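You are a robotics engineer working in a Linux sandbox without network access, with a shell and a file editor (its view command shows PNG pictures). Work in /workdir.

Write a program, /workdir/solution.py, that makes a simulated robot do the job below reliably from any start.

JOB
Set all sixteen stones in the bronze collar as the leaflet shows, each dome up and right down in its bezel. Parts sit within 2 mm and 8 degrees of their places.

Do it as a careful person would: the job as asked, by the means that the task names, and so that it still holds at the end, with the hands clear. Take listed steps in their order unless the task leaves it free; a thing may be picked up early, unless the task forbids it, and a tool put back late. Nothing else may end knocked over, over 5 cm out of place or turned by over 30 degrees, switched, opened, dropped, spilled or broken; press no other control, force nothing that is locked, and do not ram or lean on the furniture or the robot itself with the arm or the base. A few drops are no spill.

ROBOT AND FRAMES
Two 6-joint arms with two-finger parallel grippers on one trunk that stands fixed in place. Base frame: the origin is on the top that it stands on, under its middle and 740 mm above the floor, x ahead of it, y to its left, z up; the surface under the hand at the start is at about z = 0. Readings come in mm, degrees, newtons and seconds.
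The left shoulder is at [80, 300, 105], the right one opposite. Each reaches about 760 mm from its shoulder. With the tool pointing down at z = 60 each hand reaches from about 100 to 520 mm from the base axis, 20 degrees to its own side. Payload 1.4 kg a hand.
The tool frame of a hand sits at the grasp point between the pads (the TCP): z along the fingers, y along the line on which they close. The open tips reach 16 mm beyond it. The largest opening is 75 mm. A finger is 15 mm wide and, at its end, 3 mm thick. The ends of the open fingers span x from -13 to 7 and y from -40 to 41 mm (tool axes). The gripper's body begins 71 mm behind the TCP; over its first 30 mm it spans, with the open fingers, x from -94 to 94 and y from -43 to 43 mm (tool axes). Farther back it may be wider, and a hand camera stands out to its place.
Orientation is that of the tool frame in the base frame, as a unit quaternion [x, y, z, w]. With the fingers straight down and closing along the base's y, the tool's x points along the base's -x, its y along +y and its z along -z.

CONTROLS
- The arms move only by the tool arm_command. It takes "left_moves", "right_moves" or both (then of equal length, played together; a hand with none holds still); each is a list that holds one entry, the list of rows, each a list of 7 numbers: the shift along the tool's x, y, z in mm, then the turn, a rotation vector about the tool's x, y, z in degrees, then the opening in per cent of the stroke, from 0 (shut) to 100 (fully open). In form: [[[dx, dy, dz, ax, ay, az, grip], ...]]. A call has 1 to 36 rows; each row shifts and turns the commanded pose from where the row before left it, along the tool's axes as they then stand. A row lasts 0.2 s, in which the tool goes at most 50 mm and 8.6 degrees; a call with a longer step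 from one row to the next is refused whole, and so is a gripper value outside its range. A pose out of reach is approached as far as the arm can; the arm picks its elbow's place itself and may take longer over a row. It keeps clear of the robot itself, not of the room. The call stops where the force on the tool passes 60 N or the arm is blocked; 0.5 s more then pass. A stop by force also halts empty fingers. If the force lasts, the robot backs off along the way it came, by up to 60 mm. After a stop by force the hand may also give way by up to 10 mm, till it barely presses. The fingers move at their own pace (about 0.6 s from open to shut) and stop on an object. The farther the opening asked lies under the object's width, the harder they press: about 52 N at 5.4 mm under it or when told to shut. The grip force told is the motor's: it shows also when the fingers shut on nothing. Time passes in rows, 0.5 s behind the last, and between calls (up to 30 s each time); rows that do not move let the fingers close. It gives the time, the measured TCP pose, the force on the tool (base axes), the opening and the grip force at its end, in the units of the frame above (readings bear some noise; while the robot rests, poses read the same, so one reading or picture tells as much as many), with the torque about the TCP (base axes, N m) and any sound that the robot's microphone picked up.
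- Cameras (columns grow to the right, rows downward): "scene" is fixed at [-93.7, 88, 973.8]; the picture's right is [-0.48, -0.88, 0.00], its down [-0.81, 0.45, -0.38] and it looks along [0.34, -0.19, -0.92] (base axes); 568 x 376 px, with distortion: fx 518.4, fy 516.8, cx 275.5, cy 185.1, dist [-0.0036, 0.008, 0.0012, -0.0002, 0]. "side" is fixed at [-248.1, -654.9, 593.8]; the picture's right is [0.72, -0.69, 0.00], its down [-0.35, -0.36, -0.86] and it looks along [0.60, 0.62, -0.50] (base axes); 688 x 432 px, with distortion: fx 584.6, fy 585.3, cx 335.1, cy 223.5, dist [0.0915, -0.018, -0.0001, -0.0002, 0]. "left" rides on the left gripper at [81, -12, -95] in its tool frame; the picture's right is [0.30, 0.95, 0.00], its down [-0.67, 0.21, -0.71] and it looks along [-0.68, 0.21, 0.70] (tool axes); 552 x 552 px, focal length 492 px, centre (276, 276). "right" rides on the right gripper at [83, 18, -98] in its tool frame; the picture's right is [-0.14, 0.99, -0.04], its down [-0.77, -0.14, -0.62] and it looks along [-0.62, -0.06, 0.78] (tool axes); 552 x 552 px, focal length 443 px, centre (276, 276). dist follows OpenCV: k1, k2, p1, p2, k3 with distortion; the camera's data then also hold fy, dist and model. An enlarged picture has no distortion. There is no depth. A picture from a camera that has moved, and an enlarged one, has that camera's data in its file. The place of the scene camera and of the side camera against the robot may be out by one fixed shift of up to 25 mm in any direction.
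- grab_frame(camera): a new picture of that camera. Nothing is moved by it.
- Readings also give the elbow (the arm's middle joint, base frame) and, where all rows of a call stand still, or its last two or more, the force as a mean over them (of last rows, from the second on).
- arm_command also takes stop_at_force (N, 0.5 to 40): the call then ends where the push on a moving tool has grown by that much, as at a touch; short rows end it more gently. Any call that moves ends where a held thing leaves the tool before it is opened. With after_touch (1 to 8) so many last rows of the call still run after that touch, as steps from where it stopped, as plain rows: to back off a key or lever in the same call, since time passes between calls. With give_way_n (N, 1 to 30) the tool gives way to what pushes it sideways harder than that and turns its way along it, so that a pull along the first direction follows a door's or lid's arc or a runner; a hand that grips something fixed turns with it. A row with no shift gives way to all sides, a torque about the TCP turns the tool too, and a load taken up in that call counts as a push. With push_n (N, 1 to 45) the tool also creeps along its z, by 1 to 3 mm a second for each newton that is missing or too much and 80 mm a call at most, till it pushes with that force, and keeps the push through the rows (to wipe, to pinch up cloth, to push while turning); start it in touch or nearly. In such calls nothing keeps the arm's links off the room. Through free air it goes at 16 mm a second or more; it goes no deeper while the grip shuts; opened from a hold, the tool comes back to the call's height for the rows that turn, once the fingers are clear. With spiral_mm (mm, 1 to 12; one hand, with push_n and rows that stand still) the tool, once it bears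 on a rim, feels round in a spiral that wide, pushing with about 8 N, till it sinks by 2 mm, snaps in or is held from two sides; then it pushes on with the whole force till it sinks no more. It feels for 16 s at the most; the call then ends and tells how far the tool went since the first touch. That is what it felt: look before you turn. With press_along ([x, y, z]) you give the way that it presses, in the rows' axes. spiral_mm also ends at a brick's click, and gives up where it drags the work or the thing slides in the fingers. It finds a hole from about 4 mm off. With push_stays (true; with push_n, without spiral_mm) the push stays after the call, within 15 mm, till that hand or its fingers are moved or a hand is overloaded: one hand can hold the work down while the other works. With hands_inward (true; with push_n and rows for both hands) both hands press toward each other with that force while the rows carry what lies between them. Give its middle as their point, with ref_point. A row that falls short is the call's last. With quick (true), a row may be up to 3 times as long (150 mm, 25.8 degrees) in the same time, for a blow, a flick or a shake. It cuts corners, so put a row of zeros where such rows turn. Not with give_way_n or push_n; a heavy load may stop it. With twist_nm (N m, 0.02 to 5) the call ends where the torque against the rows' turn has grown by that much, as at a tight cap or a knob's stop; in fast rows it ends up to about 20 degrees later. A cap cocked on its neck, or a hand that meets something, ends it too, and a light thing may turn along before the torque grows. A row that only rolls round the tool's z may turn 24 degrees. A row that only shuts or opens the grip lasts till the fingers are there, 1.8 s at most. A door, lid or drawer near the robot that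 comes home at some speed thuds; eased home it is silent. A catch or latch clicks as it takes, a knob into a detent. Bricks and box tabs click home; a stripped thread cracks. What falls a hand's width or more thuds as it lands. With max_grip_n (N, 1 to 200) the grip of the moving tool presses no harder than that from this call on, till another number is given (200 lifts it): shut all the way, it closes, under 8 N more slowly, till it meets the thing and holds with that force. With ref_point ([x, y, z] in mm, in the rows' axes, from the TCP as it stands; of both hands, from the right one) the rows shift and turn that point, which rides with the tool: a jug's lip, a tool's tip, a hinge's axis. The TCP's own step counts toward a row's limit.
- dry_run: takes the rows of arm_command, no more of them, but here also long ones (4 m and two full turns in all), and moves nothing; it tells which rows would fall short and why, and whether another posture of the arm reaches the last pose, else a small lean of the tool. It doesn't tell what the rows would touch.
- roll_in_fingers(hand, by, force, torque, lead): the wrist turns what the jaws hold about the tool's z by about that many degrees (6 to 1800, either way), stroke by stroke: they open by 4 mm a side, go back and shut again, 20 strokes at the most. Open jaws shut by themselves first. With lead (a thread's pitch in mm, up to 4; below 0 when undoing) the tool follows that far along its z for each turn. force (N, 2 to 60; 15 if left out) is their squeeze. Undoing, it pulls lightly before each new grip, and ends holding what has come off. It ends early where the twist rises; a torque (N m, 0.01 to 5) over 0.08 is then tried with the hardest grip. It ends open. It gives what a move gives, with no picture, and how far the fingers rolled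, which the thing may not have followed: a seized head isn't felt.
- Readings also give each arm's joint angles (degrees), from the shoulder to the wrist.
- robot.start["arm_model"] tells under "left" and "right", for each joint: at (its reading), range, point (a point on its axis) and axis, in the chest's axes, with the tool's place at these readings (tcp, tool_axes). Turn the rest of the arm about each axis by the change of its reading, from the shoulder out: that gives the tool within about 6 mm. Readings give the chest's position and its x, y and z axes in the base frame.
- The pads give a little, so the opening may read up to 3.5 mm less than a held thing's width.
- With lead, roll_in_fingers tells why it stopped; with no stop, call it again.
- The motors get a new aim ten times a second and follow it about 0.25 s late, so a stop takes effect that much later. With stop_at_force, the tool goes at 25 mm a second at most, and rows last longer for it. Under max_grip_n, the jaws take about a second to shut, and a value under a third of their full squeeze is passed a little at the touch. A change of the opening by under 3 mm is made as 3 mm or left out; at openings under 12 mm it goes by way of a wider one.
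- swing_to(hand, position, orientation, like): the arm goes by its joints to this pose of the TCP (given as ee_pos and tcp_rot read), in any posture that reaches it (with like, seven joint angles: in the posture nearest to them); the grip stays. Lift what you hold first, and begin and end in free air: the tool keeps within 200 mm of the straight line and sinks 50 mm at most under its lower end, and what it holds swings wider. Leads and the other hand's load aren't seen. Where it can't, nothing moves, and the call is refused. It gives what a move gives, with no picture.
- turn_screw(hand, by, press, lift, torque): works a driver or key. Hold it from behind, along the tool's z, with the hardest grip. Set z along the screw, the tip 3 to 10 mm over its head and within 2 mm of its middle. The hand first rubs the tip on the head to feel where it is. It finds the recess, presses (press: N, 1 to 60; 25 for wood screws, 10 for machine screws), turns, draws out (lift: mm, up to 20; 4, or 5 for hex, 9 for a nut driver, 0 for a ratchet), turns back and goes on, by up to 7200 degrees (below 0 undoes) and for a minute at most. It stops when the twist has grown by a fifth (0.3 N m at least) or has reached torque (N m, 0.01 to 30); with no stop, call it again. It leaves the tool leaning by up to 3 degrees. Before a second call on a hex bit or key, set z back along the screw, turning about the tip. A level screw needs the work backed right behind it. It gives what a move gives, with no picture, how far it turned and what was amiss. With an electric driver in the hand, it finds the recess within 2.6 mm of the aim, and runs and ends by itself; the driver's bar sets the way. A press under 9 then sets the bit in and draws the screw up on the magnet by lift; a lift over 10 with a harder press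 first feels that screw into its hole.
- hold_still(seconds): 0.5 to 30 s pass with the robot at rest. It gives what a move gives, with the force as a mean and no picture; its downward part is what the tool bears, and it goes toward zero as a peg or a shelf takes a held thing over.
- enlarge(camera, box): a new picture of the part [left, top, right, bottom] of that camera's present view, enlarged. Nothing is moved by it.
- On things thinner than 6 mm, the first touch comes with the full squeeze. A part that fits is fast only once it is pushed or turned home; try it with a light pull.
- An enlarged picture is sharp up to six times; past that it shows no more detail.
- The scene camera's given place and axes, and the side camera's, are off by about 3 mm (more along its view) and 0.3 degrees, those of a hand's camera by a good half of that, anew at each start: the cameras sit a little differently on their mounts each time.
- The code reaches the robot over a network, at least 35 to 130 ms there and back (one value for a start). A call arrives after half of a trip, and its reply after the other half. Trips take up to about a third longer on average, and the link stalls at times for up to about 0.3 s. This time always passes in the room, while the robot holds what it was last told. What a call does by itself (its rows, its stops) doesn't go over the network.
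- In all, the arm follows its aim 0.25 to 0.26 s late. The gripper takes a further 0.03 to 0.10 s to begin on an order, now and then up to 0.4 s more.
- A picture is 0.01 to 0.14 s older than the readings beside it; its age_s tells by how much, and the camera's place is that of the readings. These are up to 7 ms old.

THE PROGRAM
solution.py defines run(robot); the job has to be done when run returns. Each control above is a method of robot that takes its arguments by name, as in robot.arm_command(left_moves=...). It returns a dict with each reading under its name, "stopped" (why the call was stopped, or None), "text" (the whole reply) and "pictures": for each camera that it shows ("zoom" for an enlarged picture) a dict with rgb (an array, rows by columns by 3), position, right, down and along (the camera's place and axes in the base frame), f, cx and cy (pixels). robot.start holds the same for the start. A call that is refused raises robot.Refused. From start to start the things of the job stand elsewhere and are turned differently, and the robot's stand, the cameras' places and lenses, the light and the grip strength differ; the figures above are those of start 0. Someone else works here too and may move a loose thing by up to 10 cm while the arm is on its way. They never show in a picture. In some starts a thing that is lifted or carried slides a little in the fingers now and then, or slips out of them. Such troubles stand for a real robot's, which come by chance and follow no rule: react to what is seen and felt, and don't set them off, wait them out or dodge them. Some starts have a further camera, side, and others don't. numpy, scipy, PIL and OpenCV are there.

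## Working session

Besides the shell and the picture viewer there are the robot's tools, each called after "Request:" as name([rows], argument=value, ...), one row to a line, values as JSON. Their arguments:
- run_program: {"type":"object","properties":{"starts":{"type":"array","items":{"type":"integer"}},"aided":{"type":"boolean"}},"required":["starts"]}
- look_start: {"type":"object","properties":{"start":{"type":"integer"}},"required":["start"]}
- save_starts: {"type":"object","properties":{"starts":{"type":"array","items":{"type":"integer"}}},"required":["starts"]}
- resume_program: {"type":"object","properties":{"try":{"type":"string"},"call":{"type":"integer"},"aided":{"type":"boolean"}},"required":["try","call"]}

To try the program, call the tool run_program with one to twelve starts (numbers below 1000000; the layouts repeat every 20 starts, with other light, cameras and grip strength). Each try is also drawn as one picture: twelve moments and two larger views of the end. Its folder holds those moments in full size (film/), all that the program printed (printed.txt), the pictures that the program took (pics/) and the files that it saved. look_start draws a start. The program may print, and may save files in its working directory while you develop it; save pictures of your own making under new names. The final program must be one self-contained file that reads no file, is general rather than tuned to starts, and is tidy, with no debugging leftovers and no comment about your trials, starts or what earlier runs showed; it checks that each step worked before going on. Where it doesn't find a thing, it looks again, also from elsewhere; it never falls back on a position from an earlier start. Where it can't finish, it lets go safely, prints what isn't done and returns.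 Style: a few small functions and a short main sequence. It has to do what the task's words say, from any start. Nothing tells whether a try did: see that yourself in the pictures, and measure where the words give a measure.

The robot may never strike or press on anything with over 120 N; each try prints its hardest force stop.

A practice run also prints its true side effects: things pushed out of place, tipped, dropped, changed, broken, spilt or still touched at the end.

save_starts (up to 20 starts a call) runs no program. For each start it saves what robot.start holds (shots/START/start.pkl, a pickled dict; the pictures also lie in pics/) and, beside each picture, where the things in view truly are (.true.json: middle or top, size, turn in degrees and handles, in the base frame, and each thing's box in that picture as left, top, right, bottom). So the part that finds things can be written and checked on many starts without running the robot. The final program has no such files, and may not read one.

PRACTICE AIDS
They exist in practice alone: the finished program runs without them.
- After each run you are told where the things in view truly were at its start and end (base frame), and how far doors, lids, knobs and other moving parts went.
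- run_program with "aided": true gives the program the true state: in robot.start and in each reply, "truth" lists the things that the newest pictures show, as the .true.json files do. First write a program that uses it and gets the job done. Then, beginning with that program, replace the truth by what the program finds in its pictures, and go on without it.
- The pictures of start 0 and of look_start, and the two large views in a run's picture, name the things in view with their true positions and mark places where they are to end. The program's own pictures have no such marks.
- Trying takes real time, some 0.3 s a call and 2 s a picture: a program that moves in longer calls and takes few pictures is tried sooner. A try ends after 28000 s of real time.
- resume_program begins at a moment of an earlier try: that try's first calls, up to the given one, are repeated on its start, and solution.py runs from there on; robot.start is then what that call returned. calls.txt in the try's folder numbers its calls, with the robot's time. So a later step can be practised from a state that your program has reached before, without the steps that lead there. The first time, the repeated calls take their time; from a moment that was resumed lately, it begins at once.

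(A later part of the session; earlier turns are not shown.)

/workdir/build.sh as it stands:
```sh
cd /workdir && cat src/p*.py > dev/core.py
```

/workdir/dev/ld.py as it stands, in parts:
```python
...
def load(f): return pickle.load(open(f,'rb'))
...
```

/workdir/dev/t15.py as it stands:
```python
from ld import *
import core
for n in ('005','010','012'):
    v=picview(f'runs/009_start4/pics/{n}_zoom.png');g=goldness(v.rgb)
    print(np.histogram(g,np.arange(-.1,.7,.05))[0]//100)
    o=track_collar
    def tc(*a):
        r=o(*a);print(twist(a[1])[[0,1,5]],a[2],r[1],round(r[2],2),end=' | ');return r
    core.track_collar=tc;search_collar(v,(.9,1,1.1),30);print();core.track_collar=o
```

View /workdir/start0/pics/000_scene.png

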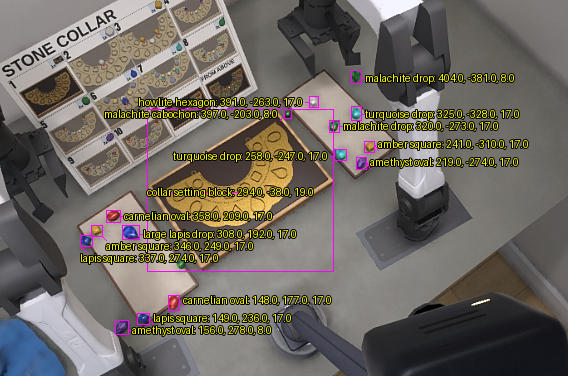

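```bash
cd /workdir && sh build.sh && python - <<'E'
import json
t=json.load(open('shots/0/pics/000_scene.true.json'))
print(str(t)[:900])
for s in range(20):
    T={}
    for c in ('scene','side','left','right'):
        try: t=json.load(open(f'shots/{s}/pics/000_{c}.true.json'))
        except: continue
        t=t if isinstance(t,list) else t.get('things',t)
        for o in t: T[tuple(o['centre'])]=o
    print(s,len(T),[(o['name'].split()[-1][:3],round(o['tilt']),int(o['centre'][0]),int(o['centre'][1]),int(o['centre'][2])) for o in T.values() if o.get('tilt',0)>4])
E
python dev/t15.py; cat runs/009_start2/log.txt | head -50
```

```text
{'time_s': 0.0, 'things': [{'name': 'collar setting block', 'centre': [294.0, -38.0, 19.0], 'size': [310.0, 203.0, 38.0], 'yaw': -84.0, 'tilt': 0, 'foot_top_z': [0.0, 38.0], 'box': [147, 109, 333, 271]}, {'name': 'carnelian oval', 'centre': [148.0, 177.0, 17.0], 'size': [17.0, 25.0, 16.0], 'yaw': -125.0, 'tilt': 0, 'foot_top_z': [9.0, 25.0], 'box': [168, 295, 179, 310]}, {'name': 'amethyst oval', 'centre': [219.0, -274.0, 17.0], 'size': [17.0, 25.0, 16.0], 'yaw': -155.0, 'tilt': 0, 'foot_top_z': [9.0, 25.0], 'box': [356, 157, 366, 169]}, {'name': 'malachite drop', 'centre': [404.0, -381.0, 8.0], 'size': [19.0, 28.0, 16.0], 'yaw': -120.0, 'tilt': 180, 'foot_top_z': [0.0, 16.0], 'box': [351, 70, 361, 83]}, {'name': 'turquoise drop', 'centre': [258.0, -247.0, 17.0], 'size': [19.0, 28.0, 16.0], 'yaw': -69.0, 'tilt': 0, 'foot_top_z': [9.0, 25.0], 'box': [334, 149, 346, 160]}, {'name': 'large 
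0 16 [('dro', 180, 404, -381, 8)]
1 16 [('ova', 36, 306, -363, 10), ('dro', 90, 221, 298, 5), ('dro', 31, 404, -218, 10)]
2 16 []
3 16 [('squ', 90, 282, 320, 1), ('hex', 90, 364, -350, 1)]
4 16 []
5 16 []
6 16 []
7 16 [('squ', 90, 458, -392, 4)]
8 16 [('squ', 180, 324, 70, 5)]
9 16 [('dro', 39, 363, 196, 10), ('squ', 90, 413, -397, 3), ('squ', 90, 422, 215, 4)]
10 16 [('dro', 90, 196, -272, -2)]
11 16 [('ova', 140, 259, -171, 6), ('cab', 90, 197, -165, 5)]
12 16 [('ova', 35, 461, 173, 9)]
13 16 [('squ', 90, 200, 290, 1)]
14 16 []
15 16 [('dro', 33, 348, -221, 6)]
16 16 [('dro', 27, 305, 221, 8), ('squ', 180, 246, -255, 3), ('squ', 90, 350, 224, 4)]
17 16 [('cab', 90, 378, -386, -2), ('squ', 90, 173, 219, -2)]
18 16 [('dro', 138, 322, -437, 7)]
19 16 []
[   3  366 2205   89   72   41  128   98   12    6    3    2    1    1    1]
[ 304.    0. -178.] 0.9 491 0.94 | [304.   0. 175.] 0.9 491 0.94 | [304.   0. 168.] 0.9 491 0.94 | [ 304.    0. -171.] 0.9 491 0.94 | [304.   0. 161.] 0.9 349 0.67 | [308. -12. 175.] 1 491 0.94 | [308. -12. 168.] 1 328 0.63 | [304.   0. 154.] 0.9 349 0.67 | 
[   3  309 2210  119   97   37   92  119   13    5    3    2    1    1    2]
[ 300.   -4. -178.] 0.9 518 1.0 | [300.  -4. 175.] 0.9 518 1.0 | [ 300.   -4. -171.] 0.9 517 0.99 | [300.  -4. 168.] 0.9 517 0.99 | [304. -16. 175.] 1 518 1.0 | [300.  -4. 161.] 0.9 376 0.72 | [304. -20. 168.] 1 100 0.19 | [ 300.   -4. -164.] 0.9 518 1.0 | 
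[   3  238 2090  191  190   40   82  146   17    7    4    3    3    3    4]
[ 300.   -4. -178.] 0.9 517 0.99 | [300.   0. 175.] 0.9 517 0.99 | [ 300.    0. -171.] 0.9 517 0.99 | [304. -12. 175.] 1 517 0.99 | [300.   0. 168.] 0.9 94 0.18 | [304. -16. 168.] 1 406 0.78 | [ 300.    0. -164.] 0.9 517 0.99 | [300.   0. 161.] 0.9 381 0.73 | 
(13, np.float64(0.7322065517548098))
[array([0.82, 0.72, 2.58]), array([0.82, 0.72, 2.57])]
(13, np.float64(0.8744179378708145))
[array([ 2.09, -1.94, -2.86]), array([ 2.09, -1.95, -2.86])]
0.9987087069505243 [369.65 -95.96  27.84  -0.    -0.   -90.5 ] {'name': 'collar setting block', 'centre': [306.0, -99.0, 14.0], 'size': [290.0, 190.0, 36.0], 'yaw': -91.0, 'tilt': 0, 'foot_top_z': [-4.0, 32.0]}
===== howlite hexagon 0 right
fit 3 0.6670262144080099 [ 306.98 -355.52   13.68   -0.08   -0.19   53.05] -14.165254576291396
hover [-0.94  1.02 -1.49] [ 0.23 -0.48  0.24] F [-5.1, 0.5, -1.8] 25.5 0.2 None 123.2
pre 0.83 [-0.  -0.  -0.2] [-0.02 -0.13 34.78] [0.28 0.43 0.07]
down10 [ 1.45 -0.71  2.93] [-0.06 -0.36 -0.25] F [0.2, 1.2, 1.3] 25.5 0.1 None 124.3
down2 [ 0.02 -0.31  0.79] [-0.14  0.11 -0.22] F [0.2, 1.1, 0.6] 25.5 0.2 None 125.3
down0 [-0.17 -0.28 -0.22] [-0.04  0.11  0.17] F [3.1, -0.3, -0.2] 25.5 0.1 None 126.0
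grip [-0.41 -0.06 -1.12] [-0.05  0.11  0.21] F [0.1, -1.3, 1.1] 15.8 21.8 None 127.8
lift [-1.14  0.22 -5.37] [-0.12  0.57  0.16] F [-0.3, 1.1, -1.9] 15.8 22.2 None 129.1
held 0.59 [ 0.47 -0.14 -0.71] [ 0.01 -0.04 13.35] [ 0.85 -0.19 -0.12]
over [2.   0.79 5.45] [ 0.17 -0.58  0.07] F [1.3, 0.8, 1.7] 15.8 22.3 None 132.2
collar 76 1.01 [ 1.19 -0.06 -0.2 ] [-0.39 -0.24  0.06]
held2 0.95 [-0.15  0.03  0.6 ] [ 0.13  0.2  12.89] [ 0.15 -0.46 -0.08]
near9 [ 0.11 -0.25  0.39] [0.19 0.02 0.25] F [1.0, 1.3, 1.0] 15.8 22.2 None 133.7
collar 67 0.97 [ 1.36 -0.15 -0.04] [-0.14 -0.19  0.27]
near6.5 [ 0.01 -0.12  0.62] [0.19 0.02 0.23] F [-0.1, 0.1, 1.5] 15.8 22.2 None 134.5
collar 68 1.0 [ 1.04 -0.54  0.47] [-0.07 -0.3   0.16]
held2 0.98 [-0.01  0.07  0.32] [ 0.13  0.21 12.88] [ 0.06 -0.25 -0.2 ]
in3 [-0.08  0.65  2.74] [-0.12  0.16  0.02] F [0.6, 0.9, 1.1] 15.8 22.7 None 135.6
in0 [-0.04  0.54  0.29] [-0.17 -0.08 -0.15] F [1.6, 1.2, 3.3] 15.8 22.0 None 136.6
in-1.5 [-0.06  0.48  0.29] [-0.17 -0.08 -0.18] F [1.7, 1.9, 3.1] 15.8 22.8 None 137.3
in 0.66 [ 0.16 -0.13 -0.05] [-0.37 -0.02 12.76] [0.52 0.04 0.18]
open [-0.25  0.42 -0.19] [-0.14  0.27 -0.12] F [0.9, 1.2, 1.7] 21.8 0.0 None 138.6
set 0.76 [-0.32 -0.62 -0.48] [-1.94  0.68 28.55] [0.07 0.47 0.05]
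[{'name': 'howlite hexagon', 'centre': [291.0, -99.0, 35.0], 'size': [19.0, 16.0, 15.0], 'yaw': -91.0, 'tilt': 0, 'foot_top_z': [28.0, 43.0]}] [292.02 -98.76  34.  ]
===== amber square 27 right
fit 3 0.700583426438897 [ 289.51 -303.76   14.07   -0.37    0.2    62.39] -13.77382322352406
hover [-1.12 -0.06  0.06] [-0.01 -0.38 -0.52] F [1.1, -1.0, -0.3] 46.8 0.1 None 155.8
pre 0.78 [-0.    0.   -0.18] [ 0.1   1.53 36.57] [1.07 0.81 0.04]
down10 [ 2.53 -0.86  1.73] [-0.01 -0.36  0.16] F [1.9, -0.6, 1.5] 23.8 0.0 None 156.8
down2 [ 0.04 -0.12  1.69] [-0.18 -0.08  0.35] F [1.2, 0.5, 1.1] 22.8 0.1 None 157.8
down0 [-0.27  0.01 -0.05] [0.21 0.06 0.12] F [1.2, -0.4, 1.6] 22.8 0.0 None 158.5
grip [-1.06  0.26 -1.3 ] [ 0.16  0.31 -0.15] F [0.8, -0.9, 0.9] 13.2 25.2 None 160.3
lift [-2.16  0.55 -3.65] [ 0.19  0.42 -0.09] F [0.3, 0.1, -1.3] 13.2 25.7 None 161.4
held 0.83 [-0.12 -0.87  0.19] [-0.23  0.08 13.56] [ 0.18 -0.22 -0.45]
over [0.62 0.8  4.45] [-0.12 -0.77  0.18] F [0.1, -0.6, 1.5] 13.2 25.0 None 164.1
collar 123 1.04 [ 0.95 -0.24  0.49] [-0.11  0.16 -0.1 ]
held2 0.16 [ 0.21  0.06 -0.26] [-0.22  0.36 13.62] [ 0.11 -0.05  0.1 ]
near9 [-0.85  0.89  0.37] [ 0.14 -0.02 -0.23] F [-2.2, -2.0, 0.8] 13.2 25.6 None 165.5
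collar 83 0.94 [0.5  0.05 0.39] [-0.03  0.15 -0.2 ]
near6.5 [ 0.33  0.5  -0.43] [ 0.14 -0.02 -0.19] F [0.2, 0.7, 1.4] 13.2 25.5 None 166.3
collar 77 0.94 [ 1.15 -0.46 -0.04] [-0.1  -0.11  0.22]
held2 0.21 [ 0.27  0.17 -0.12] [-0.13  0.24 13.46] [ 0.18 -0.24  0.16]
in3 [-0.23 -0.25  3.32] [ 0.12  0.45 -0.33] F [0.9, 0.9, 1.4] 13.2 25.3 None 167.4
in0 [-0.23 -0.2   1.02] [-0.37 -0.01 -0.11] F [4.9, 4.2, 2.5] 13.2 25.0 None 168.5
```

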